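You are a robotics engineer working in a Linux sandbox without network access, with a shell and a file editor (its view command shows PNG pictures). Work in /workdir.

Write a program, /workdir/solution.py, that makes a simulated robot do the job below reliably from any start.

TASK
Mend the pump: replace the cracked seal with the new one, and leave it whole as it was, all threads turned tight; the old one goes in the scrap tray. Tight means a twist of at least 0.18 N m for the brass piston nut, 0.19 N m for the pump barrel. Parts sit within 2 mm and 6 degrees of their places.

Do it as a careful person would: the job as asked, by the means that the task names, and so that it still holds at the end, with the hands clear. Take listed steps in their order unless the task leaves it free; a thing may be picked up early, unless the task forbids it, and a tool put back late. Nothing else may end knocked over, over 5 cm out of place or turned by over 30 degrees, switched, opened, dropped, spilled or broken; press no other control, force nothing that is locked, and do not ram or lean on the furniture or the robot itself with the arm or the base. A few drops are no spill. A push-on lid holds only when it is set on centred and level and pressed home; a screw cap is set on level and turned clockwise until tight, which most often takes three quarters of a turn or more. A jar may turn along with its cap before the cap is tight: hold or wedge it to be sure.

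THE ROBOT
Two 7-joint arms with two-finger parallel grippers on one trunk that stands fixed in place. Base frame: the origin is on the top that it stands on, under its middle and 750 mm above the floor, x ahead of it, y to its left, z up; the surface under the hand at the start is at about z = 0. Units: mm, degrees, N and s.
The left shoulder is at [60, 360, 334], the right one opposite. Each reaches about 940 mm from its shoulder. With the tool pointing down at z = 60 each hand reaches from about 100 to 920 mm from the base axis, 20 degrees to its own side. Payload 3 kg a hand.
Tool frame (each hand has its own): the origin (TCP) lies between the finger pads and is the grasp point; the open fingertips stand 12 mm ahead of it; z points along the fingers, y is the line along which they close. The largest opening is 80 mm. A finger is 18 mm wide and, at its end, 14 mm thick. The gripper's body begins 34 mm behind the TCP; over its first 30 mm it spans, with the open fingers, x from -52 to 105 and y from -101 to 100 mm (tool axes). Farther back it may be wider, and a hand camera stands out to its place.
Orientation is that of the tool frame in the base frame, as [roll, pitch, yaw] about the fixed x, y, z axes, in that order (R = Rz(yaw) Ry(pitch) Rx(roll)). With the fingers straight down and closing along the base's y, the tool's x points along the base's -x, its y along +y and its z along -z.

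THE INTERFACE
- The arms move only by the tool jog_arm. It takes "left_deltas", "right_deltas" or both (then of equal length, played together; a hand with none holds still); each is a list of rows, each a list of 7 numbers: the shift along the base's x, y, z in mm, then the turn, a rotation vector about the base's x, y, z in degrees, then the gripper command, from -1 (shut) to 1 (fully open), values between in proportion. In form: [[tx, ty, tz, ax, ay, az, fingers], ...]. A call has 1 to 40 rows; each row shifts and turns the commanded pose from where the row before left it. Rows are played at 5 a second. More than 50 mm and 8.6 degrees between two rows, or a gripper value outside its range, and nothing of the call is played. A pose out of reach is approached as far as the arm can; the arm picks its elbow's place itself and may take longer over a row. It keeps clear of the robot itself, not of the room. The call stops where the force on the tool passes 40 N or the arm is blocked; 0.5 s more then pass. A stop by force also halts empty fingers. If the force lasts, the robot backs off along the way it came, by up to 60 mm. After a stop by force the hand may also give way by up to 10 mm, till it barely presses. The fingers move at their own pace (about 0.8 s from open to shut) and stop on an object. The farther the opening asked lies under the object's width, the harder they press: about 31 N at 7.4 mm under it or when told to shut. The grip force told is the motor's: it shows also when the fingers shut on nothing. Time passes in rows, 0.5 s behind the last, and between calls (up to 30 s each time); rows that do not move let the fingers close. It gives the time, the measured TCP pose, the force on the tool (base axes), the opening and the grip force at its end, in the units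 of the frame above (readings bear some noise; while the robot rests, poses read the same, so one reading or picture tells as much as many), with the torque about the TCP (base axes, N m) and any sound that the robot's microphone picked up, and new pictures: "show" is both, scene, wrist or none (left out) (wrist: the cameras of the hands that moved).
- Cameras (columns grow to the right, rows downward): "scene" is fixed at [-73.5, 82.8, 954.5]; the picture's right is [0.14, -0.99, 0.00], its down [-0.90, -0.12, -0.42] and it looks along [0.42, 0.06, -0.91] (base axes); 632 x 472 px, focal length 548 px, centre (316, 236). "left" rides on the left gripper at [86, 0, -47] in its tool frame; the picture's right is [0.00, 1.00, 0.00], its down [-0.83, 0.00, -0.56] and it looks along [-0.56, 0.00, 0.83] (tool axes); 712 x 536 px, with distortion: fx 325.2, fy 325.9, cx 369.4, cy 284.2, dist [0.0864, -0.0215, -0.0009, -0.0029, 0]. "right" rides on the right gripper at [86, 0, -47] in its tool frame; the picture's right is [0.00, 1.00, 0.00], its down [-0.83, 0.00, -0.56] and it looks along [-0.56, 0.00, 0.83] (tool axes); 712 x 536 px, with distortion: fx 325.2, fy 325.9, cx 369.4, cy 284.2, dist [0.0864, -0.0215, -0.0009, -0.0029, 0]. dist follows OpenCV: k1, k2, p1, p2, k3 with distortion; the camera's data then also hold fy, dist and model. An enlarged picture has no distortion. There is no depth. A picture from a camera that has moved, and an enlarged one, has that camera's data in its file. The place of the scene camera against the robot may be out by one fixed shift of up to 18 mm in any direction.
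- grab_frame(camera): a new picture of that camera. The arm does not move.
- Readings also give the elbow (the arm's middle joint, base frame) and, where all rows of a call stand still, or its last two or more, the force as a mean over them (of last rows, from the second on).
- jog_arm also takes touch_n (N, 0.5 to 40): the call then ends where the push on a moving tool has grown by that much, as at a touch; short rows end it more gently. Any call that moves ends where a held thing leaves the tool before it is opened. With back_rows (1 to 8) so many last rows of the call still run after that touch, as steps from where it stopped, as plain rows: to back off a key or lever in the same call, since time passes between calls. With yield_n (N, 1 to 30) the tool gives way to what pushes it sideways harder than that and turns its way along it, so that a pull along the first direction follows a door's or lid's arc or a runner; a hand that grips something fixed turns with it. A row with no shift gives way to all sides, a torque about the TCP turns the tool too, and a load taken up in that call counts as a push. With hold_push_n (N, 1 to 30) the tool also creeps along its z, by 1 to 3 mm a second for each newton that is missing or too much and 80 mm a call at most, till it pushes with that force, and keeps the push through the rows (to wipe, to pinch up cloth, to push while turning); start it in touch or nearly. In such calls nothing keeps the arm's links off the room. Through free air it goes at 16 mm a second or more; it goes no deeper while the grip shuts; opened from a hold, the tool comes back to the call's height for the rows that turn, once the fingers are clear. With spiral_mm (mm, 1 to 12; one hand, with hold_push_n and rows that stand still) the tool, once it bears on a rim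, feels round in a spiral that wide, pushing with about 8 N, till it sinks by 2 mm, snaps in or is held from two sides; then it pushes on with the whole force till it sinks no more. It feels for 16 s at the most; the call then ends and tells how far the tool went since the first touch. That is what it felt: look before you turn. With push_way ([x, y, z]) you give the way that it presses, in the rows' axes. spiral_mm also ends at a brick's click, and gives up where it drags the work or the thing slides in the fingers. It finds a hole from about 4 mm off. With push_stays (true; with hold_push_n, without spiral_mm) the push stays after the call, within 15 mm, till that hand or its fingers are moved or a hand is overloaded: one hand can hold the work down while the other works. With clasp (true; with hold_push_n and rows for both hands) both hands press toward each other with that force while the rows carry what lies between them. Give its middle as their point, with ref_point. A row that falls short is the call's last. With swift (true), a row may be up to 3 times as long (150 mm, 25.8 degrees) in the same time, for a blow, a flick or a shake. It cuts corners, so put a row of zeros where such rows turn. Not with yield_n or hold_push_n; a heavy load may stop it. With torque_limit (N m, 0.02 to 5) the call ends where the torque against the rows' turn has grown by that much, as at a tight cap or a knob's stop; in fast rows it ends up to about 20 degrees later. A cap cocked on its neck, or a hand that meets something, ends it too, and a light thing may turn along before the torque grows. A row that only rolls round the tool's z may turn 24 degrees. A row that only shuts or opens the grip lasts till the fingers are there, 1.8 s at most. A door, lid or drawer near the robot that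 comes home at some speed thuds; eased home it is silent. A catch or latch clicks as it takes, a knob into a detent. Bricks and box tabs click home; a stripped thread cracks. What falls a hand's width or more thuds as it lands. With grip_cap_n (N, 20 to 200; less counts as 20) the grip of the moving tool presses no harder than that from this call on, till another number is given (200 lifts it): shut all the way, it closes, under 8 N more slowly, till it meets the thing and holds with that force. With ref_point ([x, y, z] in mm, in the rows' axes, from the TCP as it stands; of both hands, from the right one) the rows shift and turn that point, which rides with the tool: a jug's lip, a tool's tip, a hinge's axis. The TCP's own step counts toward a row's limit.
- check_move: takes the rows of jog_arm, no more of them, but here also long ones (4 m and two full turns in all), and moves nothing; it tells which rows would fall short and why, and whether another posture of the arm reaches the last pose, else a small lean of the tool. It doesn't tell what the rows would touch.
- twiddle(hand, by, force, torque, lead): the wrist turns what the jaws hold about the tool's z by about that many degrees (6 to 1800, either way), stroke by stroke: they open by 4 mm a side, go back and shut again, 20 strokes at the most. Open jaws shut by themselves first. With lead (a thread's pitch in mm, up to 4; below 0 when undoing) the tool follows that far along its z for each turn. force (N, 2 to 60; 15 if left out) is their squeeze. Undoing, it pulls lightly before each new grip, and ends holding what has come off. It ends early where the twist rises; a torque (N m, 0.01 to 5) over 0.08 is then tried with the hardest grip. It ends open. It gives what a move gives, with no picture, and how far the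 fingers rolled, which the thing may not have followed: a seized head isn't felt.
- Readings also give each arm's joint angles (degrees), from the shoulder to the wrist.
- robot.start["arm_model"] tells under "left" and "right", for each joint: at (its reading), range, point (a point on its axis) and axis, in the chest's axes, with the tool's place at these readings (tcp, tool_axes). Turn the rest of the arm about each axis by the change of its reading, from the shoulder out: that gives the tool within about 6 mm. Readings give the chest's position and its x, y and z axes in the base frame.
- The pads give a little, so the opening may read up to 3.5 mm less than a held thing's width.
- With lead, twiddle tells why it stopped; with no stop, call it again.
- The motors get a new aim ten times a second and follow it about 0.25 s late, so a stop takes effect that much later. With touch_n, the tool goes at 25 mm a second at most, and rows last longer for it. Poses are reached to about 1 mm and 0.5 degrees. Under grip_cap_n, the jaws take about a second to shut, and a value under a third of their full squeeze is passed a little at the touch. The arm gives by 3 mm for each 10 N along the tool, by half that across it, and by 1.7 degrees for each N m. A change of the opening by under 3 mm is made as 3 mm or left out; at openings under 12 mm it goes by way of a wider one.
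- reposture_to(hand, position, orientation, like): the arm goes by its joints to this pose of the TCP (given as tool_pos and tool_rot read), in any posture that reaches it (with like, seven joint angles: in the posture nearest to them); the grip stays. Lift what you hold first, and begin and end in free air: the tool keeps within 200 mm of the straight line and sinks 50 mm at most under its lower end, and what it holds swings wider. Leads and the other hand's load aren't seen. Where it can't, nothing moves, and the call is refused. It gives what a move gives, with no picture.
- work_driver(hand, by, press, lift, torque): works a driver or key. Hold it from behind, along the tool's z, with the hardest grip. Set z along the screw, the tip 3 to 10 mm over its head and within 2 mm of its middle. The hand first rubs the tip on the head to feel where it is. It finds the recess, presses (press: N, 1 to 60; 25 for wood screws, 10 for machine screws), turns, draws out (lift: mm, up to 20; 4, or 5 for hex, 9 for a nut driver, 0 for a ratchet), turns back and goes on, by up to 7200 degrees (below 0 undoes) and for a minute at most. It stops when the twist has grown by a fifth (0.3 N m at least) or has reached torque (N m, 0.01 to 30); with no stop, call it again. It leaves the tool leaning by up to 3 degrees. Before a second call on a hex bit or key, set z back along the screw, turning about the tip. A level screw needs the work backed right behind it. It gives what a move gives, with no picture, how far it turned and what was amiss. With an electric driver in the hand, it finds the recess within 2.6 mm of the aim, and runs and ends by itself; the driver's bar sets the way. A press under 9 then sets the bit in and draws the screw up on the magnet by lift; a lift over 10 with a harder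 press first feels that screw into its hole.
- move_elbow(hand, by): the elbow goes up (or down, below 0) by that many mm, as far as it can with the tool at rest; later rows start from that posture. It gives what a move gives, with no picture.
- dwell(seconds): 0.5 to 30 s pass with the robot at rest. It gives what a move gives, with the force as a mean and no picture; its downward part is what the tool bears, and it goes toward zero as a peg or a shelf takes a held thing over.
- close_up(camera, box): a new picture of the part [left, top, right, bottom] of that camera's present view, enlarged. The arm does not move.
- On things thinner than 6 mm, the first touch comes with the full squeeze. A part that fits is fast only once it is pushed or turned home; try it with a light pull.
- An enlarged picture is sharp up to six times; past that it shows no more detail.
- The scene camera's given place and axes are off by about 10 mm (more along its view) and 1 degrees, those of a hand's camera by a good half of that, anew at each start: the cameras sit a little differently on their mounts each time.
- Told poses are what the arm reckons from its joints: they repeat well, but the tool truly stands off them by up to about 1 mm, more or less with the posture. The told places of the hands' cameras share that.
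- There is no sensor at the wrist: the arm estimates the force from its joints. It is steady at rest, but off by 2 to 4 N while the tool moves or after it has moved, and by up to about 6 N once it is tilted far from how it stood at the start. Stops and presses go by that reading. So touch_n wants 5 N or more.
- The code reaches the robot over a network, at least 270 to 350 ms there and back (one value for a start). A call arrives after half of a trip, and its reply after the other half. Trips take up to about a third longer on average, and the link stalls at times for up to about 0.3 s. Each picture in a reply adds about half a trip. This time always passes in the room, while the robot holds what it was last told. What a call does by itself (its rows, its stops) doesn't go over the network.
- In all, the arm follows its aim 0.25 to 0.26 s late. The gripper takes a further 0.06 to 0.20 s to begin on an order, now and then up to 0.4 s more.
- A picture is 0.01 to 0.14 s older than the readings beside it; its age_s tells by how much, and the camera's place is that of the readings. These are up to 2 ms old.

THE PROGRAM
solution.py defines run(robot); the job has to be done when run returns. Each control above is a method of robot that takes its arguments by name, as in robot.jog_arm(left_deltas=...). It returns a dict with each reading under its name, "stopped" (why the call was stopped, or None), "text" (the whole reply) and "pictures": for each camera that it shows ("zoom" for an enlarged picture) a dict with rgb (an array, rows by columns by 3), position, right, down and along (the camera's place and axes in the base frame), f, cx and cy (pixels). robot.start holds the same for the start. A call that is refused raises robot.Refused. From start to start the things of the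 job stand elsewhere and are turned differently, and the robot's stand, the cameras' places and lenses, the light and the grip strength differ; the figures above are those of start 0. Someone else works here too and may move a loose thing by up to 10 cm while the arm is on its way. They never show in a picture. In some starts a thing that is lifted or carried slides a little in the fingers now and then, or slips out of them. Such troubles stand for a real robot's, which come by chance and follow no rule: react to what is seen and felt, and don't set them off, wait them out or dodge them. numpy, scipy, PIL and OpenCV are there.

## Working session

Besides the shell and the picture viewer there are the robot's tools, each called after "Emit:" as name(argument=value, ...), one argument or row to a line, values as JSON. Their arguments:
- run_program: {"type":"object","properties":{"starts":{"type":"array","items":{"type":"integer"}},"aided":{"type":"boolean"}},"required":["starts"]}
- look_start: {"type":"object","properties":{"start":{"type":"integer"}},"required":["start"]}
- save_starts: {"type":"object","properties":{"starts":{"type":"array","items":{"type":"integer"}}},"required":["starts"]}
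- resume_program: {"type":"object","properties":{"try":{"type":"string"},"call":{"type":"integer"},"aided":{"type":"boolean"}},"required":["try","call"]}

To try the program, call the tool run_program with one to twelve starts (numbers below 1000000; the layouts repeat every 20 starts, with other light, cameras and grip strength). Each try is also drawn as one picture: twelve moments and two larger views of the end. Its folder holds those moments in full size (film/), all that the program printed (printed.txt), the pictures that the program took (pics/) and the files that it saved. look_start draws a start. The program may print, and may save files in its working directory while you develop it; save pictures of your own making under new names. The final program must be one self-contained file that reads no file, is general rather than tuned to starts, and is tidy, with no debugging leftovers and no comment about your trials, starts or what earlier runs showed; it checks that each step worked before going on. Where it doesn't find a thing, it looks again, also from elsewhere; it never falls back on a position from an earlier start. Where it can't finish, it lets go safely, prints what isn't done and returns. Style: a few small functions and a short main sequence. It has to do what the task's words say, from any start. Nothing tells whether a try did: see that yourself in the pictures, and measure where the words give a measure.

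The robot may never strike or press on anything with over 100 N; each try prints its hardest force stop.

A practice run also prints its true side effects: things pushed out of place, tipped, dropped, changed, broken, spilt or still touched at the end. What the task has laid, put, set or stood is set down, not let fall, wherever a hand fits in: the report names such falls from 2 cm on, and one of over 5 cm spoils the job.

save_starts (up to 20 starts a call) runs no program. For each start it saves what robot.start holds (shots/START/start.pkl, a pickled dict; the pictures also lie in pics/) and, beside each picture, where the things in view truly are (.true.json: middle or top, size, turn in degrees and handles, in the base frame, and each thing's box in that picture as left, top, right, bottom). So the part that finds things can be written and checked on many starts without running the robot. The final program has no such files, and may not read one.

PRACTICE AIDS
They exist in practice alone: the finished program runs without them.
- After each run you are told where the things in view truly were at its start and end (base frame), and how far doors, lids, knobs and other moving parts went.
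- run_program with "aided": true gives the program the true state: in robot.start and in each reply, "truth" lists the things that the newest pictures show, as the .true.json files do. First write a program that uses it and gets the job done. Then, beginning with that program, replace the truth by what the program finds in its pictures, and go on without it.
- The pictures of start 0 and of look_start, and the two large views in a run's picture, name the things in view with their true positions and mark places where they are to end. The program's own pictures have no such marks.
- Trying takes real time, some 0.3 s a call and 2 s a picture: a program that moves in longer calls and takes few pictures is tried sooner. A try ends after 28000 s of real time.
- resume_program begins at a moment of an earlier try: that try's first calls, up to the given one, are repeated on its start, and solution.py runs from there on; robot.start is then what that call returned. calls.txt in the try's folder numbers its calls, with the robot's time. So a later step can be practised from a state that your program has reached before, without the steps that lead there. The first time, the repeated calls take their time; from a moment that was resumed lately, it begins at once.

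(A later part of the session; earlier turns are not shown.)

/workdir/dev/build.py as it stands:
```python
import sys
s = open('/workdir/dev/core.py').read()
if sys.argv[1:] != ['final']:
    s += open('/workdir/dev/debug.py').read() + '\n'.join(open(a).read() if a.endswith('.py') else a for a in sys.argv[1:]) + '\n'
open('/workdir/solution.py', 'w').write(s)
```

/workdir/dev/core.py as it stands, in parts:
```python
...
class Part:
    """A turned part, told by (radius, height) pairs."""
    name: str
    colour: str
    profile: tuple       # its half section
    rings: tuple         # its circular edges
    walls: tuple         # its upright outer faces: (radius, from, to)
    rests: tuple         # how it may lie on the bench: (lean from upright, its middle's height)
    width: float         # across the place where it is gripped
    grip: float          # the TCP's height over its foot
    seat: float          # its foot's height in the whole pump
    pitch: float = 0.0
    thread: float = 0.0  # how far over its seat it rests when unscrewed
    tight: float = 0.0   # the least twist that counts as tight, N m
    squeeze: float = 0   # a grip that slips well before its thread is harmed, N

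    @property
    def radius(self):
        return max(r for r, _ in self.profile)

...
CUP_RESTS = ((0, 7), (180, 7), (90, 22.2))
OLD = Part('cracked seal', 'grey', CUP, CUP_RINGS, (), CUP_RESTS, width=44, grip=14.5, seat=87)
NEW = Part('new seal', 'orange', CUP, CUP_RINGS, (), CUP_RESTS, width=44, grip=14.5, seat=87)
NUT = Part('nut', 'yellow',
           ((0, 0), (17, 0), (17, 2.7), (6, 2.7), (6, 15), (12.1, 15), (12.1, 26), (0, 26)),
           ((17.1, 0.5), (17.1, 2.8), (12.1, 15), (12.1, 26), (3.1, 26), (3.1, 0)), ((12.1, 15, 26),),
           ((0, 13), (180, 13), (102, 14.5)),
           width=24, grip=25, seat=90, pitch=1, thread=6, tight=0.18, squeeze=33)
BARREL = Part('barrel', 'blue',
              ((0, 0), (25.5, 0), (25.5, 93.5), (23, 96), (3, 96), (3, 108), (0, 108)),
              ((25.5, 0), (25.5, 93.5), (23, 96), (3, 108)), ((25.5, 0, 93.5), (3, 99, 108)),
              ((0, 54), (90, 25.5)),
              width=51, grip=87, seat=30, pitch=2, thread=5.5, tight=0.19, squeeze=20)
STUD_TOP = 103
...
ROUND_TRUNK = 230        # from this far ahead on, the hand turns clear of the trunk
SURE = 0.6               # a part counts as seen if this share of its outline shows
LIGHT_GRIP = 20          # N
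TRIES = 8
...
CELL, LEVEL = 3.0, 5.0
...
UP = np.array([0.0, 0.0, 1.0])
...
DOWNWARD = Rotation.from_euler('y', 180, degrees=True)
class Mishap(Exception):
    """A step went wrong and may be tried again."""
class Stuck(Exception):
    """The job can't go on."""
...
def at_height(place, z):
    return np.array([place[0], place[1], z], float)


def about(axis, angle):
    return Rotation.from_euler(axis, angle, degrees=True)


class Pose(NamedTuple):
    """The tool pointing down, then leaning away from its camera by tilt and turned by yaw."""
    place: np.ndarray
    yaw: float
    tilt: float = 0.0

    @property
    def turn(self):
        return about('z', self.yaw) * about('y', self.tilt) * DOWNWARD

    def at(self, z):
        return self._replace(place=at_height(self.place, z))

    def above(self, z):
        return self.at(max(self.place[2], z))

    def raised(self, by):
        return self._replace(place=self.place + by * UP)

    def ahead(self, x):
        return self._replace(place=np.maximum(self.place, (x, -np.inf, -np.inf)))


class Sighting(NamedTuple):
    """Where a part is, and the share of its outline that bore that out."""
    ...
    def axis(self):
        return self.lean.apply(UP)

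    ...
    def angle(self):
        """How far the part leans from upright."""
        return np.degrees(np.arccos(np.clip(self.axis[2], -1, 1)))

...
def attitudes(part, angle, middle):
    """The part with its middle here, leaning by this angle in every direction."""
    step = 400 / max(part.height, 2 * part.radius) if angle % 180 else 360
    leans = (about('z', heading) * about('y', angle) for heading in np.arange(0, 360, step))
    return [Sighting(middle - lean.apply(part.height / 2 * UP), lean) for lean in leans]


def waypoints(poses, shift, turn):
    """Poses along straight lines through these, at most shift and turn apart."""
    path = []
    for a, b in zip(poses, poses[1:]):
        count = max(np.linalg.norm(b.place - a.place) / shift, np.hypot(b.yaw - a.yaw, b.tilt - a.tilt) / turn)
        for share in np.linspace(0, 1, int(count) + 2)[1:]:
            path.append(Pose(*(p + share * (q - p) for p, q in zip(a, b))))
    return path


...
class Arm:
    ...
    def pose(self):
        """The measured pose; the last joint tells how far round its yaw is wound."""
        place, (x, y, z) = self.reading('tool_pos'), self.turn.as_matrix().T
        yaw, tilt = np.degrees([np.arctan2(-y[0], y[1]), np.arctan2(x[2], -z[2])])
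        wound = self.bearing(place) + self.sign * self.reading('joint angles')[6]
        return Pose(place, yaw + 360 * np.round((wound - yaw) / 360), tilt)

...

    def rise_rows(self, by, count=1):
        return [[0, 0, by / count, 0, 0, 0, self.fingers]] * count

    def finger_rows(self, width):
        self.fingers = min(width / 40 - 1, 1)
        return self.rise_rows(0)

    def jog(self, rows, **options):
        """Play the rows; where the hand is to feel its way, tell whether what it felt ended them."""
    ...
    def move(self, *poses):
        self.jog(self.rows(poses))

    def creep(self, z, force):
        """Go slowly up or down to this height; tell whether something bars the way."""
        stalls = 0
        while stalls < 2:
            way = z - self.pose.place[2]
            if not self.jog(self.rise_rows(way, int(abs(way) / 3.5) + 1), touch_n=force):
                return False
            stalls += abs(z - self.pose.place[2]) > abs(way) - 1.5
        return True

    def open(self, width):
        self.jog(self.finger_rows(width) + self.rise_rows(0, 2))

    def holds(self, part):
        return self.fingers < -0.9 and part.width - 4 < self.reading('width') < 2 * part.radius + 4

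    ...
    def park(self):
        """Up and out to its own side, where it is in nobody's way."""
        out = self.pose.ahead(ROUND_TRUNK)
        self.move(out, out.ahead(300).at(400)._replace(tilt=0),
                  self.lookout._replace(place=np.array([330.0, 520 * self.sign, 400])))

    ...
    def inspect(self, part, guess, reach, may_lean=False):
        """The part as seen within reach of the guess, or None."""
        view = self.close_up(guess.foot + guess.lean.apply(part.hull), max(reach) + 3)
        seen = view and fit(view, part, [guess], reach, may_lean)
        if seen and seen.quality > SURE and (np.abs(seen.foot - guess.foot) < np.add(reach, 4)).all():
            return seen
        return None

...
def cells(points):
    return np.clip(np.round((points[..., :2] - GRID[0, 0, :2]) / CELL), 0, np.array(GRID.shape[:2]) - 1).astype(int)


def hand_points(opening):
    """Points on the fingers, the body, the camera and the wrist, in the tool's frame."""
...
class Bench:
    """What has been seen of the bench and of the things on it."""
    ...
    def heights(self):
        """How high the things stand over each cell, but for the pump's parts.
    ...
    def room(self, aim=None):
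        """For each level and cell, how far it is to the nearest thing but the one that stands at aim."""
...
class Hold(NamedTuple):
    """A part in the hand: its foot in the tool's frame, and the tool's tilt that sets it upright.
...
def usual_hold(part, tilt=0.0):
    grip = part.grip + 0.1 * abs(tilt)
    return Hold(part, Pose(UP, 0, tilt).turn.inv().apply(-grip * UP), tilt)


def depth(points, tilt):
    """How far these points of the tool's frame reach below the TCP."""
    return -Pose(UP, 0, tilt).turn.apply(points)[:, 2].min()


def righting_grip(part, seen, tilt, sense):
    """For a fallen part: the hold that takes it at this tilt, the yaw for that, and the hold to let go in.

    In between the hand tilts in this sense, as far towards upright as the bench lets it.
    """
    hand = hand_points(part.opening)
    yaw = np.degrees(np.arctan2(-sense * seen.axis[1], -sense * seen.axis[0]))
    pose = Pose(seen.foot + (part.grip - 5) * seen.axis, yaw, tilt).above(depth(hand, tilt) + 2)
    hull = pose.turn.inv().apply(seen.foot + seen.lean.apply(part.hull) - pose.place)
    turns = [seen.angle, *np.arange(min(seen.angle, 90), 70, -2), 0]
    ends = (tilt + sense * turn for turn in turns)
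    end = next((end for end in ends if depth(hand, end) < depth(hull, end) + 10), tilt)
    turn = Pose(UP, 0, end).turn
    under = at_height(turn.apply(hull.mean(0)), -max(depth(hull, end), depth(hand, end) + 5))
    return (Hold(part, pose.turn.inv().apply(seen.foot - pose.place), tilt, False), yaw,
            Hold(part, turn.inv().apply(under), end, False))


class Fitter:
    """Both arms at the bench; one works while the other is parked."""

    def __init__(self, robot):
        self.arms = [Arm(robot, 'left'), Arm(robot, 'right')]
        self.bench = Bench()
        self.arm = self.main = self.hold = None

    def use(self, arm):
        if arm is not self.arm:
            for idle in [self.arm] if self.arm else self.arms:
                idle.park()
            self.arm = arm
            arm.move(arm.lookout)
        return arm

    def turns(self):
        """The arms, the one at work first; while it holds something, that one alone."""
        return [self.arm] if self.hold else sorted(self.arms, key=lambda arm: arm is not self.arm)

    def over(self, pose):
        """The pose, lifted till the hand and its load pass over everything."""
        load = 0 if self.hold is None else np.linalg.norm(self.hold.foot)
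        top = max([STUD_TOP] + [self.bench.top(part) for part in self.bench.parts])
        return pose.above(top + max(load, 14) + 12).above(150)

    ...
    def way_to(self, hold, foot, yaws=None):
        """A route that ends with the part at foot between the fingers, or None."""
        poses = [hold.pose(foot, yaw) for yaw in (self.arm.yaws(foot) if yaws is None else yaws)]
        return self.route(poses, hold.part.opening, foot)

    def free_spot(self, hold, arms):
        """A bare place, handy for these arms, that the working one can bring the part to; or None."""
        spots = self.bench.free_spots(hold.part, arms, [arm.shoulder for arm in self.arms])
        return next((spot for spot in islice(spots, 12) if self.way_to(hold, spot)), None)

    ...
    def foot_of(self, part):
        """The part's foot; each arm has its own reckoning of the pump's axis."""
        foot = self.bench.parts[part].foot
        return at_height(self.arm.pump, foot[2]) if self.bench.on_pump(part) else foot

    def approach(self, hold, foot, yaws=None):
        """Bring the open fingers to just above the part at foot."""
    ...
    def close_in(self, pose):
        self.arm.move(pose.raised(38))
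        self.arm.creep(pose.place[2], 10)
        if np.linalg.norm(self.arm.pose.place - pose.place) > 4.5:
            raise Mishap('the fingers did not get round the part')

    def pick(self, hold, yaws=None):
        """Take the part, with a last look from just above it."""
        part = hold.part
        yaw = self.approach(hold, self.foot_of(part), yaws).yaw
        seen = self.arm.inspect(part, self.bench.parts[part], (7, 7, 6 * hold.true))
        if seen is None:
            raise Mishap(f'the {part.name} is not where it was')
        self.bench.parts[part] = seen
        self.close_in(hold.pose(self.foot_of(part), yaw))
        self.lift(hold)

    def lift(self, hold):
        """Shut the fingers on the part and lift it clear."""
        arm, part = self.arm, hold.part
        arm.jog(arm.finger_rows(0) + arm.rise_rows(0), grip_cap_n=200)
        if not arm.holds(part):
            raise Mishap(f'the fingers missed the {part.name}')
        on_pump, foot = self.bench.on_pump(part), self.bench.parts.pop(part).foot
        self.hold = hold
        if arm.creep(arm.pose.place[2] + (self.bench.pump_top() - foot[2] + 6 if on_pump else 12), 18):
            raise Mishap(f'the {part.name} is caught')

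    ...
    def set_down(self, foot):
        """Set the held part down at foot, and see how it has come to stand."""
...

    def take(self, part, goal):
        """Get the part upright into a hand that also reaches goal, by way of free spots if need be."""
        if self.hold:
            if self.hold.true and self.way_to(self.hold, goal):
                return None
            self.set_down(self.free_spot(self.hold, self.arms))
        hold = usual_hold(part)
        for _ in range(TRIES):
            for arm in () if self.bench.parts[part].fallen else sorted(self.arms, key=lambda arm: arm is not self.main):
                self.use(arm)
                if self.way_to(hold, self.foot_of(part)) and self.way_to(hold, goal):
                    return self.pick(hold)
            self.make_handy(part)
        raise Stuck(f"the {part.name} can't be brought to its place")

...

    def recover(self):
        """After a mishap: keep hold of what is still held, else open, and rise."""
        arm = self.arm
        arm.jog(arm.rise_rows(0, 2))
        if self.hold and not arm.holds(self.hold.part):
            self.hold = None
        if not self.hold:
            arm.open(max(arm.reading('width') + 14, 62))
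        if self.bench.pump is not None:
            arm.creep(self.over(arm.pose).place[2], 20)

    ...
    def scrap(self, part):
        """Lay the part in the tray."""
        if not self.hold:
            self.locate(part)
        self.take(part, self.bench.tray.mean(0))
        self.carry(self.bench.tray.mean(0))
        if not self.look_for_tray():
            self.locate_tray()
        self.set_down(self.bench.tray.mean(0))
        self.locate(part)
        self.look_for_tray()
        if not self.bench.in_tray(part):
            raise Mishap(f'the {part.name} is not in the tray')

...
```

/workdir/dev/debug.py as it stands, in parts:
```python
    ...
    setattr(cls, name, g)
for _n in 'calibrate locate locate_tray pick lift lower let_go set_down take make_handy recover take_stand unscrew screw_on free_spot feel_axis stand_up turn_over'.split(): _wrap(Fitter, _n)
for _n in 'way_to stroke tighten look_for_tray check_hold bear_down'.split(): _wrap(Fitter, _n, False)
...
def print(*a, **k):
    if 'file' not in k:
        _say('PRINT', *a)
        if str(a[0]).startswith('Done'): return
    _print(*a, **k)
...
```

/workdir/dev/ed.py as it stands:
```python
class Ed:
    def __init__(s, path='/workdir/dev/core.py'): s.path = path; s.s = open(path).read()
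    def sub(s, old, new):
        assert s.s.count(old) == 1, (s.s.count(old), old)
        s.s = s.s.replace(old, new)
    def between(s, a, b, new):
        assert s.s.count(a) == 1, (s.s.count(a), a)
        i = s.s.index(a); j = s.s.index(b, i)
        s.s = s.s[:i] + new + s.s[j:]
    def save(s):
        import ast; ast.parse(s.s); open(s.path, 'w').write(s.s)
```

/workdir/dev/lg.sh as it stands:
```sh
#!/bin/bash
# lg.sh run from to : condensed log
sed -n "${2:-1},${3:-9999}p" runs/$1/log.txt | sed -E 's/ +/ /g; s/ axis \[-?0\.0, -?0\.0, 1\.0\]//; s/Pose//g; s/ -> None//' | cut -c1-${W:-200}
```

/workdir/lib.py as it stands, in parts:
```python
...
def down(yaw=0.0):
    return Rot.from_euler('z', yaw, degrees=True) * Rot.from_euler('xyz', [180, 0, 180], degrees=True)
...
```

```bash
cd /workdir && W=210 dev/lg.sh 021_start31 6 62 | grep -v "^ *[0-9.]* #[0-9]* fit nut guess .* q0.[0-5]"
```

```text
 0.0 #0 ==== STEP 5 put_on (nut)
 0.0 #0 locate (nut)
 401.0 #6 fit nut guess [325.7 -17.7 17.2] Seen([348.8 -25. 17.2] axis [-0.75, 0.63, -0.21] q0.66) err [0.1 0.2 0.5] tilt 102 yaw 82.0
 401.0 #6 take (nut [205.1 10.2 90. ])
 401.0 #6 make_handy (nut)
 401.0 #6 way_to (Hold(nut [-18.1 0. 7.4] -24.0 F) [348.8 -25. 17.2] (-40.19)) | at ([321. -6. 169.6] 31 0) w 58.0 0.0 q [-31 -21 88 147 35 40 -2] F [ 1.3 -1. 0.3]
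 401.0 #6 way_to (Hold(nut [14.7 -0. 12.9] 42.0 F) [348.8 -25. 17.2] (139.81)) | at ([321. -6. 169.6] 31 0) w 58.0 0.0 q [-31 -21 88 147 35 40 -2] F [ 1.3 -1. 0.3]
 412.3 #8 way_to (Hold(nut [-18.1 0. 7.4] -24.0 F) [348.8 -25. 17.2] (-40.19)) | at ([289.2 199.9 400.3] -90 0) w 80.1 0.1 q [ 55 -55 -15 152 -12 82 -42] F [ 0.4 -1. -1.1]
 412.3 #8 way_to (Hold(nut [14.7 -0. 12.9] 42.0 F) [348.8 -25. 17.2] (-220.19)) | at ([289.2 199.9 400.3] -90 0) w 80.1 0.1 q [ 55 -55 -15 152 -12 82 -42] F [ 0.4 -1. -1.1]
 412.3 #8 way_to (Hold(nut [-19.5 0. 2.5] -12.0 F) [348.8 -25. 17.2] (-40.19)) | at ([289.2 199.9 400.3] -90 0) w 80.1 0.1 q [ 55 -55 -15 152 -12 82 -42] F [ 0.4 -1. -1.1]
 412.3 #9 way_to (Hold(nut [18. -0. 7.8] 25.0 F) [348.8 -25. 17.2] (-220.19)) -> way3 to ([333.8 -12.4 16.7] -220 25) | at ([289.2 199.9 400.3] -90 0) w 80.1 0.1 q [ 55 -55 -15 152 -12 82 -42] F [ 0.4 -1. -1.1]
 412.3 #9 free_spot (Hold(nut [-0.3 -0. 21.6] 25.0 F) (left right))
 412.3 #9 way_to (Hold(nut [-0.3 -0. 21.6] 25.0 F) [291. 27. 0.]) | at ([289.2 199.9 400.3] -90 0) w 80.1 0.1 q [ 55 -55 -15 152 -12 82 -42] F [ 0.4 -1. -1.1]
 412.3 #9 way_to (Hold(nut [-0.3 -0. 21.6] 25.0 F) [354. 39. 0.]) | at ([289.2 199.9 400.3] -90 0) w 80.1 0.1 q [ 55 -55 -15 152 -12 82 -42] F [ 0.4 -1. -1.1]
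 412.3 #10 way_to (Hold(nut [-0.3 -0. 21.6] 25.0 F) [213. -78. 0.]) -> way3 to ([219. -84.6 19.7] -48 25) | at ([289.2 199.9 400.3] -90 0) w 80.1 0.1 q [ 55 -55 -15 152 -12 82 -42] F [ 0.4 -1. -1.1]
 412.3 #10 free_spot -> [213. -78. 0.] | at ([289.2 199.9 400.3] -90 0) w 80.1 0.1 q [ 55 -55 -15 152 -12 82 -42] F [ 0.4 -1. -1.1]
 412.3 #10 pick (Hold(nut [18. -0. 7.8] 25.0 F) (-220.19))
 412.3 #11 way_to (Hold(nut [18. -0. 7.8] 25.0 F) [348.8 -25. 17.2] (-220.19)) -> way3 to ([333.8 -12.4 16.7] -220 25) | at ([289.2 199.9 400.3] -90 0) w 80.1 0.1 q [ 55 -55 -15 152 -12 82 -42] F [ 0.4 -1. -1.1
 423.1 #14 fit nut guess [348.8 -25. 17.2] Seen([349.2 -25.3 17.2] axis [-0.75, 0.63, -0.21] q0.70) err [ 0.4 -0.1 0.5] tilt 102 yaw 82.0
 427.9 #16 lift (Hold(nut [18. -0. 7.8] 25.0 F))
 431.1 #18 set_down ([213. -78. 0.])
 431.1 #19 way_to (Hold(nut [-0.3 -0. 21.6] 25.0 F) [213. -78. 0.]) -> way3 to ([219. -84.6 19.7] -48 25) | at ([333.5 -12.8 28.3] -220 25) w 24.2 25.2 q [ 46 27 2 132 -140 6 -34] F [ 1.5 -0.6 -2.5]
 438.2 #20 lower ([213. -78. 0.] 6.00)
 443.0 #23 bear_down ([213. -78. 0.]) -> -2.48 | at ([218.9 -84.8 17.2] -48 25) w 24.2 24.9 q [ 83 34 -14 122 21 51 4] F [-0.6 -0.4 0.9]
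 443.0 #23 lower -> -2.48 | at ([218.9 -84.8 17.2] -48 25) w 24.2 24.9 q [ 83 34 -14 122 21 51 4] F [-0.6 -0.4 0.9]
 443.0 #23 let_go ([213. -78. 0.])
 447.3 #25 locate (nut)
 450.2 #30 fit nut guess [199.5 -78.6 17.2] Seen([203.9 -70. 17.2] axis [0.67, -0.71, -0.21] q0.71) err [-0.4 0.7 0.5] tilt 102 yaw -104.0
 450.2 #30 make_handy (nut)
 450.2 #30 way_to (Hold(nut [-18.1 0. 7.4] -24.0 F) [203.9 -70. 17.2] (-226.71)) | at ([218.9 -84.9 170.4] -47 -0) w 48.1 0.1 q [ 87 3 -17 143 2 35 22] F [ 0.4 -0.9 -1.6]
 450.2 #30 way_to (Hold(nut [14.7 -0. 12.9] 42.0 F) [203.9 -70. 17.2] (-46.71)) | at ([218.9 -84.9 170.4] -47 -0) w 48.1 0.1 q [ 87 3 -17 143 2 35 22] F [ 0.4 -0.9 -1.6]
 461.8 #32 way_to (Hold(nut [-18.1 0. 7.4] -24.0 F) [203.9 -70. 17.2] (133.29)) | at ([ 290.2 -199. 399.6] 90 1) w 58.0 0.1 q [ 9 -56 19 152 15 83 -72] F [ 0.1 -1.5 0.3]
 461.8 #32 way_to (Hold(nut [14.7 -0. 12.9] 42.0 F) [203.9 -70. 17.2] (-46.71)) | at ([ 290.2 -199. 399.6] 90 1) w 58.0 0.1 q [ 9 -56 19 152 15 83 -72] F [ 0.1 -1.5 0.3]
 461.8 #33 way_to (Hold(nut [-19.5 0. 2.5] -12.0 F) [203.9 -70. 17.2] (133.29)) -> way3 to ([217.3 -84.2 15.6] 133 -12) | at ([ 290.2 -199. 399.6] 90 1) w 58.0 0.1 q [ 9 -56 19 152 15 83 -72] F [ 0.1 -1.5 0.3]
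 461.8 #33 free_spot (Hold(nut [-35.3 0. 16.8] 62.0 F) (left right))
 461.8 #33 way_to (Hold(nut [-35.3 0. 16.8] 62.0 F) [324. -9. 0.]) | at ([ 290.2 -199. 399.6] 90 1) w 58.0 0.1 q [ 9 -56 19 152 15 83 -72] F [ 0.1 -1.5 0.3]
 461.8 #33 way_to (Hold(nut [-35.3 0. 16.8] 62.0 F) [297. 21. 0.]) | at ([ 290.2 -199. 399.6] 90 1) w 58.0 0.1 q [ 9 -56 19 152 15 83 -72] F [ 0.1 -1.5 0.3]
 461.8 #33 way_to (Hold(nut [-35.3 0. 16.8] 62.0 F) [294. -36. 0.]) | at ([ 290.2 -199. 399.6] 90 1) w 58.0 0.1 q [ 9 -56 19 152 15 83 -72] F [ 0.1 -1.5 0.3]
 461.8 #33 way_to (Hold(nut [-35.3 0. 16.8] 62.0 F) [342. 27. 0.]) | at ([ 290.2 -199. 399.6] 90 1) w 58.0 0.1 q [ 9 -56 19 152 15 83 -72] F [ 0.1 -1.5 0.3]
 461.8 #34 way_to (Hold(nut [-35.3 0. 16.8] 62.0 F) [354. -36. 0.]) -> way3 to ([355.7 -35.6 39.1] 194 62) | at ([ 290.2 -199. 399.6] 90 1) w 58.0 0.1 q [ 9 -56 19 152 15 83 -72] F [ 0.1 -1.5 0.3]
 461.8 #34 free_spot -> [354. -36. 0.] | at ([ 290.2 -199. 399.6] 90 1) w 58.0 0.1 q [ 9 -56 19 152 15 83 -72] F [ 0.1 -1.5 0.3]
 461.8 #34 pick (Hold(nut [-19.5 0. 2.5] -12.0 F) (133.29))
 461.8 #35 way_to (Hold(nut [-19.5 0. 2.5] -12.0 F) [203.9 -70. 17.2] (133.29)) -> way3 to ([217.3 -84.2 15.6] 133 -12) | at ([ 290.2 -199. 399.6] 90 1) w 58.0 0.1 q [ 9 -56 19 152 15 83 -72] F [ 0.1 -1.5 0.3]
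 470.3 #38 fit nut guess [203.9 -70. 17.2] Seen([204.3 -70.7 17.2] axis [0.68, -0.71, -0.21] q0.85) err [0.1 0.2 0.5] tilt 102 yaw -104.0
 475.1 #40 lift (Hold(nut [-19.5 0. 2.5] -12.0 F))
 478.4 #42 set_down ([354. -36. 0.])
 478.4 #43 way_to (Hold(nut [-35.3 0. 16.8] 62.0 F) [354. -36. 0.]) -> way3 to ([355.7 -35.6 39.1] 194 62) | at ([217.6 -85.3 28.2] 133 -12) w 24.2 24.9 q [ 34 17 33 160 74 2 -142] F [-0.4 -0.7 -1.2]
 483.2 #44 lower ([354. -36. 0.] 6.00)
```

```bash
cd /workdir && W=260 dev/lg.sh 021_start31 62 84 | grep -v "^ *[0-9.]* #[0-9]* fit nut guess .* q0.[0-5]"
```

```text
 483.2 #44 lower ([354. -36. 0.] 6.00)
 484.4 #45 >> right hand out of reach, approached as far as the arm can: row 2 (row 2: the arm would meet the robot's body; short by 22.0 mm and 0.0 degrees)
 484.4 #45 PRINT Once more: the arm fell short
 484.4 #45 recover ()
 487.2 #47 take (nut [205.1 10.2 90. ])
 487.2 #47 free_spot (Hold(nut [-35.3 0. 16.8] 62.0 F) (left right))
 487.2 #47 way_to (Hold(nut [-35.3 0. 16.8] 62.0 F) [324. -9. 0.]) | at ([355.7 -35.1 159.6] 194 62) w 24.2 25.0 q [-31 -78 100 166 -24 -31 -70] F [-2. -1.4 -0.9]
 487.2 #47 way_to (Hold(nut [-35.3 0. 16.8] 62.0 F) [297. 21. 0.]) | at ([355.7 -35.1 159.6] 194 62) w 24.2 25.0 q [-31 -78 100 166 -24 -31 -70] F [-2. -1.4 -0.9]
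 487.2 #47 way_to (Hold(nut [-35.3 0. 16.8] 62.0 F) [294. -36. 0.]) | at ([355.7 -35.1 159.6] 194 62) w 24.2 25.0 q [-31 -78 100 166 -24 -31 -70] F [-2. -1.4 -0.9]
 487.2 #47 way_to (Hold(nut [-35.3 0. 16.8] 62.0 F) [342. 27. 0.]) | at ([355.7 -35.1 159.6] 194 62) w 24.2 25.0 q [-31 -78 100 166 -24 -31 -70] F [-2. -1.4 -0.9]
 487.2 #49 checks failed: {"the arm would meet the robot's body": 2}
 487.2 #49 way_to (Hold(nut [-35.3 0. 16.8] 62.0 F) [354. -36. 0.]) | at ([355.7 -35.1 159.6] 194 62) w 24.2 25.0 q [-31 -78 100 166 -24 -31 -70] F [-2. -1.4 -0.9]
 487.2 #61 checks failed: {"the arm would meet the robot's body": 8, 'joint at its end ( is at the shoulder': 4}
 487.2 #61 way_to (Hold(nut [-35.3 0. 16.8] 62.0 F) [189. -90. 0.]) | at ([355.7 -35.1 159.6] 194 62) w 24.2 25.0 q [-31 -78 100 166 -24 -31 -70] F [-2. -1.4 -0.9]
 487.2 #69 checks failed: {"the arm would meet the robot's body": 8}
 487.2 #69 way_to (Hold(nut [-35.3 0. 16.8] 62.0 F) [ 189. -132. 0.]) | at ([355.7 -35.1 159.6] 194 62) w 24.2 25.0 q [-31 -78 100 166 -24 -31 -70] F [-2. -1.4 -0.9]
 487.2 #69 way_to (Hold(nut [-35.3 0. 16.8] 62.0 F) [342. 201. 0.]) | at ([355.7 -35.1 159.6] 194 62) w 24.2 25.0 q [-31 -78 100 166 -24 -31 -70] F [-2. -1.4 -0.9]
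 487.2 #69 way_to (Hold(nut [-35.3 0. 16.8] 62.0 F) [357. 66. 0.]) | at ([355.7 -35.1 159.6] 194 62) w 24.2 25.0 q [-31 -78 100 166 -24 -31 -70] F [-2. -1.4 -0.9]
 487.2 #69 way_to (Hold(nut [-35.3 0. 16.8] 62.0 F) [ 153. -114. 0.]) | at ([355.7 -35.1 159.6] 194 62) w 24.2 25.0 q [-31 -78 100 166 -24 -31 -70] F [-2. -1.4 -0.9]
 487.2 #69 way_to (Hold(nut [-35.3 0. 16.8] 62.0 F) [312. 228. 0.]) | at ([355.7 -35.1 159.6] 194 62) w 24.2 25.0 q [-31 -78 100 166 -24 -31 -70] F [-2. -1.4 -0.9]
 487.2 #69 way_to (Hold(nut [-35.3 0. 16.8] 62.0 F) [357. 162. 0.]) | at ([355.7 -35.1 159.6] 194 62) w 24.2 25.0 q [-31 -78 100 166 -24 -31 -70] F [-2. -1.4 -0.9]
 487.2 #69 set_down (None)
 487.2 #69 PRINT Once more: there is no room for the nut
```

```bash
cd /workdir && grep -h -B6 "PRINT Once more.*\(left the tool\|slipped out\)" runs/01[0-8]_*/log.txt | grep -o "Hold([a-z ]*\|PRINT Once" | awk '/PRINT/{print last} {last=$0}' | sort | uniq -c; ls -d runs/01[0-8]_* | wc -l
cp dev/core.py dev/core_v4.py; cat > tmp/e1.py <<'E'
import sys; sys.path.insert(0,'dev')
from ed import Ed
e=Ed()
e.sub("""    grip: float          # the TCP's height over its foot
""","""    grip: float          # the TCP's height over its foot
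    low_grip: float      # the same for a hand that leaves room for the other one
""")
e.s=e.s.replace("width=44, grip=14.5, seat=87","width=44, grip=14.5, low_grip=-1, seat=87")
e.sub("grip=25, seat=90","grip=25, low_grip=-1.5, seat=90")
e.sub("grip=87, seat=30","grip=87, low_grip=42, seat=30")
e.sub("""SURE = 0.6 ""","""MEETING = (430, 0, 450)  # where one hand passes a part to the other
SURE = 0.6 """)
e.sub('''    """The tool pointing down, then leaning away from its camera by tilt and turned by yaw."""
    place: np.ndarray
    yaw: float
    tilt: float = 0.0
''','''    """The tool pointing down, then leaning away from its camera by tilt, sideways by bank, and turned by yaw."""
    place: np.ndarray
    yaw: float
    tilt: float = 0.0
    bank: float = 0.0
''')
e.sub("return about('z', self.yaw) * about('y', self.tilt) * DOWNWARD","return about('yxz', (self.tilt, self.bank, self.yaw)) * DOWNWARD")
e.sub("np.hypot(b.yaw - a.yaw, b.tilt - a.tilt) / turn)","np.abs(np.subtract(b[1:], a[1:])).sum() / turn)")
e.sub("yaw, tilt = np.degrees([np.arctan2(-y[0], y[1]), np.arctan2(x[2], -z[2])])","yaw, tilt, bank = np.degrees([np.arctan2(-y[0], y[1]), np.arctan2(x[2], -z[2]), np.arcsin(y[2])])")
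e.sub("np.round((wound - yaw) / 360), tilt)","np.round((wound - yaw) / 360), tilt, bank)")
e.sub("""    def rise_rows(self, by, count=1):
        return [[0, 0, by / count, 0, 0, 0, self.fingers]] * count
""","""    def rise_rows(self, by, count=1, way=UP):
        return [[*(way * by / count), 0, 0, 0, self.fingers]] * count
""")
e.between("    def creep(self, z, force):","    def open(self",'''    def creep(self, z, force, way=UP):
        """Go slowly up or down to this height, or as far along another way; tell whether something bars it."""
        stalls = 0
        while stalls < 2:
            rest = z - way @ self.pose.place
            if not self.jog(self.rise_rows(rest, int(abs(rest) / 3.5) + 1, way), touch_n=force):
                return False
            stalls += abs(z - way @ self.pose.place) > abs(rest) - 1.5
        return True

    def draw_back(self, by):
        way = self.turn.apply(-UP)
        self.creep(way @ self.pose.place + by, 15, way)

    def grasp(self, part):
        """Shut the fingers; tell whether they hold the part."""
        self.jog(self.finger_rows(0) + self.rise_rows(0), grip_cap_n=200)
        return self.holds(part)

''')
e.sub("""        arm.jog(arm.finger_rows(0) + arm.rise_rows(0), grip_cap_n=200)
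        if not arm.holds(part):
""","""        if not arm.grasp(part):
""")
e.between("def righting_grip(","class Fitter:",'''def fallen_holds(part, seen, yaw, tilt, tip):
    """For a fallen part taken at this yaw and tilt: the hold that takes it, and the one that lays it down.

    It is laid down with the hand tilted farther by tip.
    """
    hand, along = hand_points(part.opening), part.low_grip if seen.angle > 85 else part.grip - 5
    pose = Pose(seen.foot + along * seen.axis, yaw, tilt).above(depth(hand, tilt) + 2)
    hull = pose.turn.inv().apply(seen.foot + seen.lean.apply(part.hull) - pose.place)
    turn = Pose(UP, 0, tilt + tip).turn
    under = at_height(turn.apply(hull.mean(0)), -depth(np.vstack([hull, hand]), tilt + tip) - 2)
    return (Hold(part, pose.turn.inv().apply(seen.foot - pose.place), tilt, False),
            Hold(part, turn.inv().apply(under), tilt + tip, False))


''')
e.between("    def pick(self, hold","    def lift(self",'''    def pick(self, hold, yaws=None, then=None):
        """Take the part, with a last look from just above it; then is its hold once lifted, if that differs."""
        part = hold.part
        yaw = self.approach(hold, self.foot_of(part), yaws).yaw
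        seen = self.arm.inspect(part, self.bench.parts[part], (7, 7, 6 * hold.true))
        if seen is None:
            raise Mishap(f'the {part.name} is not where it was')
        self.bench.parts[part] = seen
        self.close_in(hold.pose(self.foot_of(part), yaw))
        self.lift(then or hold)

''')
e.between("    def take(self, part, goal):","    def recover(self):",'''    def take(self, part, goal, upright=True):
        """Get the part into a hand that also reaches goal, by way of free spots if need be."""
        for _ in range(TRIES):
            if self.hold and (self.hold.true or not upright) and self.way_to(self.hold, goal):
                return
            if self.hold:
                self.set_down(self.free_spot(self.hold, self.arms))
            if self.bench.parts[part].fallen:
                self.take_fallen(part, upright)
            else:
                self.take_standing(part, goal)
        raise Stuck(f"the {part.name} can't be brought to its place")

    def take_standing(self, part, goal):
        """Take the part with a hand that also reaches goal, or else with any hand that gets at it."""
        for tilts, goals in (((0,), [goal]), ((0,), []), ((20, 35, 45), [])):
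            for arm, tilt in product(sorted(self.arms, key=lambda arm: arm is not self.main), tilts):
                hold = usual_hold(part, tilt)
                self.use(arm)
                if all(self.way_to(hold, foot) for foot in [self.foot_of(part), *goals]):
                    return self.pick(hold)
        raise Stuck(f'neither arm reaches the {part.name}')

    def take_fallen(self, part, upright):
        """Take a part that has fallen over and, where it is wanted upright, pass it to the other hand."""
        seen = self.bench.parts[part]
        heading, flat = np.degrees(np.arctan2(seen.axis[1], seen.axis[0])), part.height < part.radius
        for grips in ([(0, 0), (0, -20), (0, 12)], [(180, 0), (180, 25), (0, 25), (180, -20), (180, 45), (0, 45)]):
            for arm, (spin, tilt) in product(self.turns(), grips):
                yaws = self.use(arm).yaws(seen.foot)
                yaw = yaws.mean() + (heading + spin - yaws.mean() + 180) % 360 - 180
                tip = (24 if spin else -24) * (flat and seen.lying)
                hold, then = fallen_holds(part, seen, yaw, tilt, tip)
                yaws = yaws if seen.angle > 168 and not tilt else [yaw]
                if self.way_to(hold, seen.foot, yaws):
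                    self.pick(hold, yaws, then)
                    if upright and not spin and seen.angle - tilt > (150 if flat else 85):
                        self.hand_over(hold.foot, seen.angle - tilt)
                    return
        raise Stuck(f'neither arm reaches the {part.name}')

    def hand_over(self, foot, angle):
        """Let the other hand take the held part by its top; it sits in the tool at foot, askew by angle."""
        giver, part = self.arm, self.hold.part
        taker, = (arm for arm in self.arms if arm is not giver)
        bank, grip = (40, part.grip) if angle > 150 else (0, part.grip + 3)
        offer = Pose(UP, giver.lookout.yaw, 90 - angle, bank)
        offer = offer._replace(place=MEETING - offer.turn.apply(foot))
        up = self.over(giver.pose)
        giver.move(up, up.ahead(ROUND_TRUNK), up.ahead(300).at(400), offer._replace(tilt=0, bank=0), offer)
        way = np.array([0.0, taker.sign, 0.0])
        try:
            taker.open(part.opening)
            taker.move(Pose(MEETING + (grip + 50) * way, taker.lookout.yaw, -90, bank))
            taker.creep(grip, 10, way)
            if way @ taker.pose.place < grip + 4 and taker.grasp(part):
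                self.arm, self.hold = taker, Hold(part, grip * UP, 0.0)
        finally:
            idle = giver if self.arm is taker else taker
            idle.open(part.opening)
            idle.draw_back(50)
            idle.move(idle.lookout)
            idle.park()
        self.arm.move(self.arm.lookout)

''')
e.sub("self.take(part, self.bench.tray.mean(0))","self.take(part, self.bench.tray.mean(0), upright=False)")
e.save()
e=Ed('/workdir/dev/debug.py')
e.sub("take make_handy","take take_fallen take_standing hand_over")
e.save()
E
python3 tmp/e1.py; python3 - <<'E'
import sys; sys.path.insert(0,'dev')
from core import *
p=Pose(UP,33,-50,20); q=about('z',33)*about('x',20)*about('y',-50)*DOWNWARD
print((p.turn*q.inv()).magnitude())
for part,ang,z in ((NUT,102,14.5),(NUT,180,13),(BARREL,90,25.5),(NEW,180,7)):
    s=attitudes(part,ang,np.array([300,0,z]))[0]
    h,t=fallen_holds(part,s,np.degrees(np.arctan2(s.axis[1],s.axis[0])),0,0)
    pose=h.pose(s.foot,np.degrees(np.arctan2(s.axis[1],s.axis[0])))
    a=pose.turn.inv().apply(s.axis)
    print(part.name,ang,h.foot.round(1),t.foot.round(1),pose.place.round(1), Pose(UP,-90,90-ang,40*(ang>150)).turn.apply(a).round(2))
E
python3 dev/build.py "RESUME={398.8:('017_start31',5),339.1:('018_start71',2),458.8:('018_start45',6,33)}" "STOP_AFTER=True"
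```

```text
      2 Hold(barrel 
      1 Hold(new seal 
      3 Hold(nut 
58
0.0
nut 102 [-1.5  0.   0.3] [-12.2   0.   19.6] [285.8   0.   17.5] [ 0. -1.  0.]
nut 180 [0.  0.  1.5] [ 0.   0.  29.5] [300.    0.   27.5] [ 0. -1. -0.]
barrel 90 [42.  0.  0.] [-29.6   0.   27.5] [288.    0.   25.5] [ 0. -1.  0.]
new seal 180 [0. 0. 1.] [ 0.  0. 17.] [300.   0.  15.] [ 0. -1. -0.]
```

```bash
cd /workdir && cat > tmp/e1.py <<'E'
import sys; sys.path.insert(0,'dev')
from ed import Ed
e=Ed()
e.sub("""            if self.hold and (self.hold.true or not upright) and self.way_to(self.hold, goal):
                return
            if self.hold:
""","""            if self.hold:
                straight = self.hold.true and abs(self.hold.tilt) < 18
                if (straight or not upright) and self.way_to(self.hold, goal):
                    return
""")
e.sub("""        for tilts, goals in (((0,), [goal]), ((0,), []), ((20, 35, 45), [])):
            for arm, tilt in product(sorted(self.arms, key=lambda arm: arm is not self.main), tilts):
""","""        self.use(self.main)
        for tilts, goals in (((0,), [goal]), ((0,), []), ((20, 35, 45), [])):
            for arm, tilt in product(self.turns(), tilts):
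""")
e.save()
E
python3 tmp/e1.py; python3 dev/build.py "RESUME={398.8:('017_start31',5),339.1:('018_start71',2),458.8:('018_start45',6,33)}" "STOP_AFTER=True"
```

```text
(no output)
```

Emit:
resume_program(
  try="017_start31",
  call=255,
  aided=true,
)

```text
start 31: the program ran to its end; ended at 421 s after 10 calls; force stops 0; side effects: none; picture: runs/022_start31/film.png
truly, at the start (base frame, mm): new seal middle [155.0, -87.0, 7.0], turned 73.0 degrees; pump barrel middle [205.0, 10.0, 84.0], turned -90.0 degrees; scrap tray top [304.0, -139.0, 4.0], turned -64.0 degrees; pump leaflet middle [489.0, 10.0, 133.0], turned -90.0 degrees; scrap tray middle [304.0, -139.0, 13.0], turned -64.0 degrees
truly, at the end (base frame, mm): new seal middle [205.0, 10.0, 94.0], turned 75.0 degrees; brass piston nut middle [339.0, -17.0, 14.0], turned 82.0 degrees; pump barrel middle [308.0, 112.0, 54.0], turned 88.0 degrees; cracked seal middle [301.0, -143.0, 11.0], turned 91.0 degrees; scrap tray top [304.0, -139.0, 4.0], turned -64.0 degrees; scrap tray middle [304.0, -139.0, 13.0], turned -64.0 degrees; pump leaflet middle [489.0, 10.0, 133.0], turned -90.0 degrees
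Gave up: neither arm reaches the nut. Not done: screw on the nut; screw on the barrel
clock 421, calls 10, checks 1, step 6
```

```bash
cd /workdir && cat > dev/t_room.py <<'E'
import sys, pickle; sys.path.insert(0,'/workdir/dev')
from core import *
np.set_printoptions(suppress=True, precision=0)
P={p.name:p for p in (OLD,NEW,NUT,BARREL)}
def bench_of(path):
    d=pickle.load(open(path,'rb')); b=Bench(); b.bare,b.pump,b.tray=d['bare'],d['pump'],d['tray']
    b.parts={P[n]:Sighting(*s) for n,s in d['parts'].items()}; return b
def draw(b,name='tmp/a.png',pts=None):
    h=b.heights(); room=b.room()
    im=np.dstack([np.clip(h,0,255),np.where(room[0]==0,120,0),np.where(room[10]==0,255,0)]).astype(np.uint8)
    if pts is not None:
        r,c=cells(pts).T; im[r,c]=255
    cv2.imwrite(name,cv2.resize(im[::-1,::-1],None,fx=3,fy=3,interpolation=0))
if __name__=='__main__':
    b=bench_of('runs/022_start31/state6.pkl'); s=b.parts[NUT]; room=b.room(s.foot); hp=hand_points(NUT.opening)
    for spin,tilt in [(0, 0), (0, -20), (0, 12),(180, 0), (180, 25), (0, 25), (180, -20), (180, 45), (0, 45)]:
        yaw=140+spin; h,t=fallen_holds(NUT,s,yaw,tilt,0); pose=h.pose(s.foot,yaw)
        pts=pose.place+pose.turn.apply(hp); r,c=cells(pts).T
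        g=room[np.clip(pts[:, 2] // LEVEL, 0, len(room) - 1).astype(int), r, c]
        print(spin,tilt,g.min(),[(hp[i].tolist(),pts[i].round().tolist()) for i in np.where(g<=2)[0][:2]])
        if (spin,tilt)==(0,0): draw(b,pts=pts)
E
python3 dev/t_room.py | cut -c1-220
```

```text
0 0 0.0 [([9.0, 44.0, -10.0], [329.0, -65.0, 28.0]), ([0.0, -101.0, -34.0], [415.0, 51.0, 52.0])]
0 -20 0.0 [([9.0, 44.0, -10.0], [331.0, -67.0, 24.0]), ([0.0, -101.0, -34.0], [424.0, 44.0, 49.0])]
0 12 0.0 [([9.0, 44.0, -10.0], [327.0, -64.0, 29.0]), ([19.0, -101.0, -34.0], [424.0, 44.0, 55.0])]
180 0 0.0 [([-9.0, -44.0, -10.0], [329.0, -65.0, 28.0]), ([-19.0, 101.0, -34.0], [429.0, 39.0, 52.0])]
180 25 0.0 [([-9.0, -44.0, -10.0], [331.0, -68.0, 23.0]), ([0.0, 101.0, -34.0], [426.0, 42.0, 48.0])]
0 25 0.0 [([19.0, -101.0, -34.0], [417.0, 50.0, 56.0])]
180 -20 0.0 [([-9.0, -44.0, -10.0], [326.0, -63.0, 30.0]), ([-19.0, 101.0, -34.0], [420.0, 47.0, 56.0])]
180 45 0.0 [([-19.0, -57.714285714285715, -34.0], [342.0, -94.0, 28.0]), ([-19.0, 28.85714285714286, -34.0], [397.0, -28.0, 28.0])]
0 45 0.0 [([-27.49999999999999, 47.63139720814413, -140.0], [229.0, 14.0, 97.0])]
```

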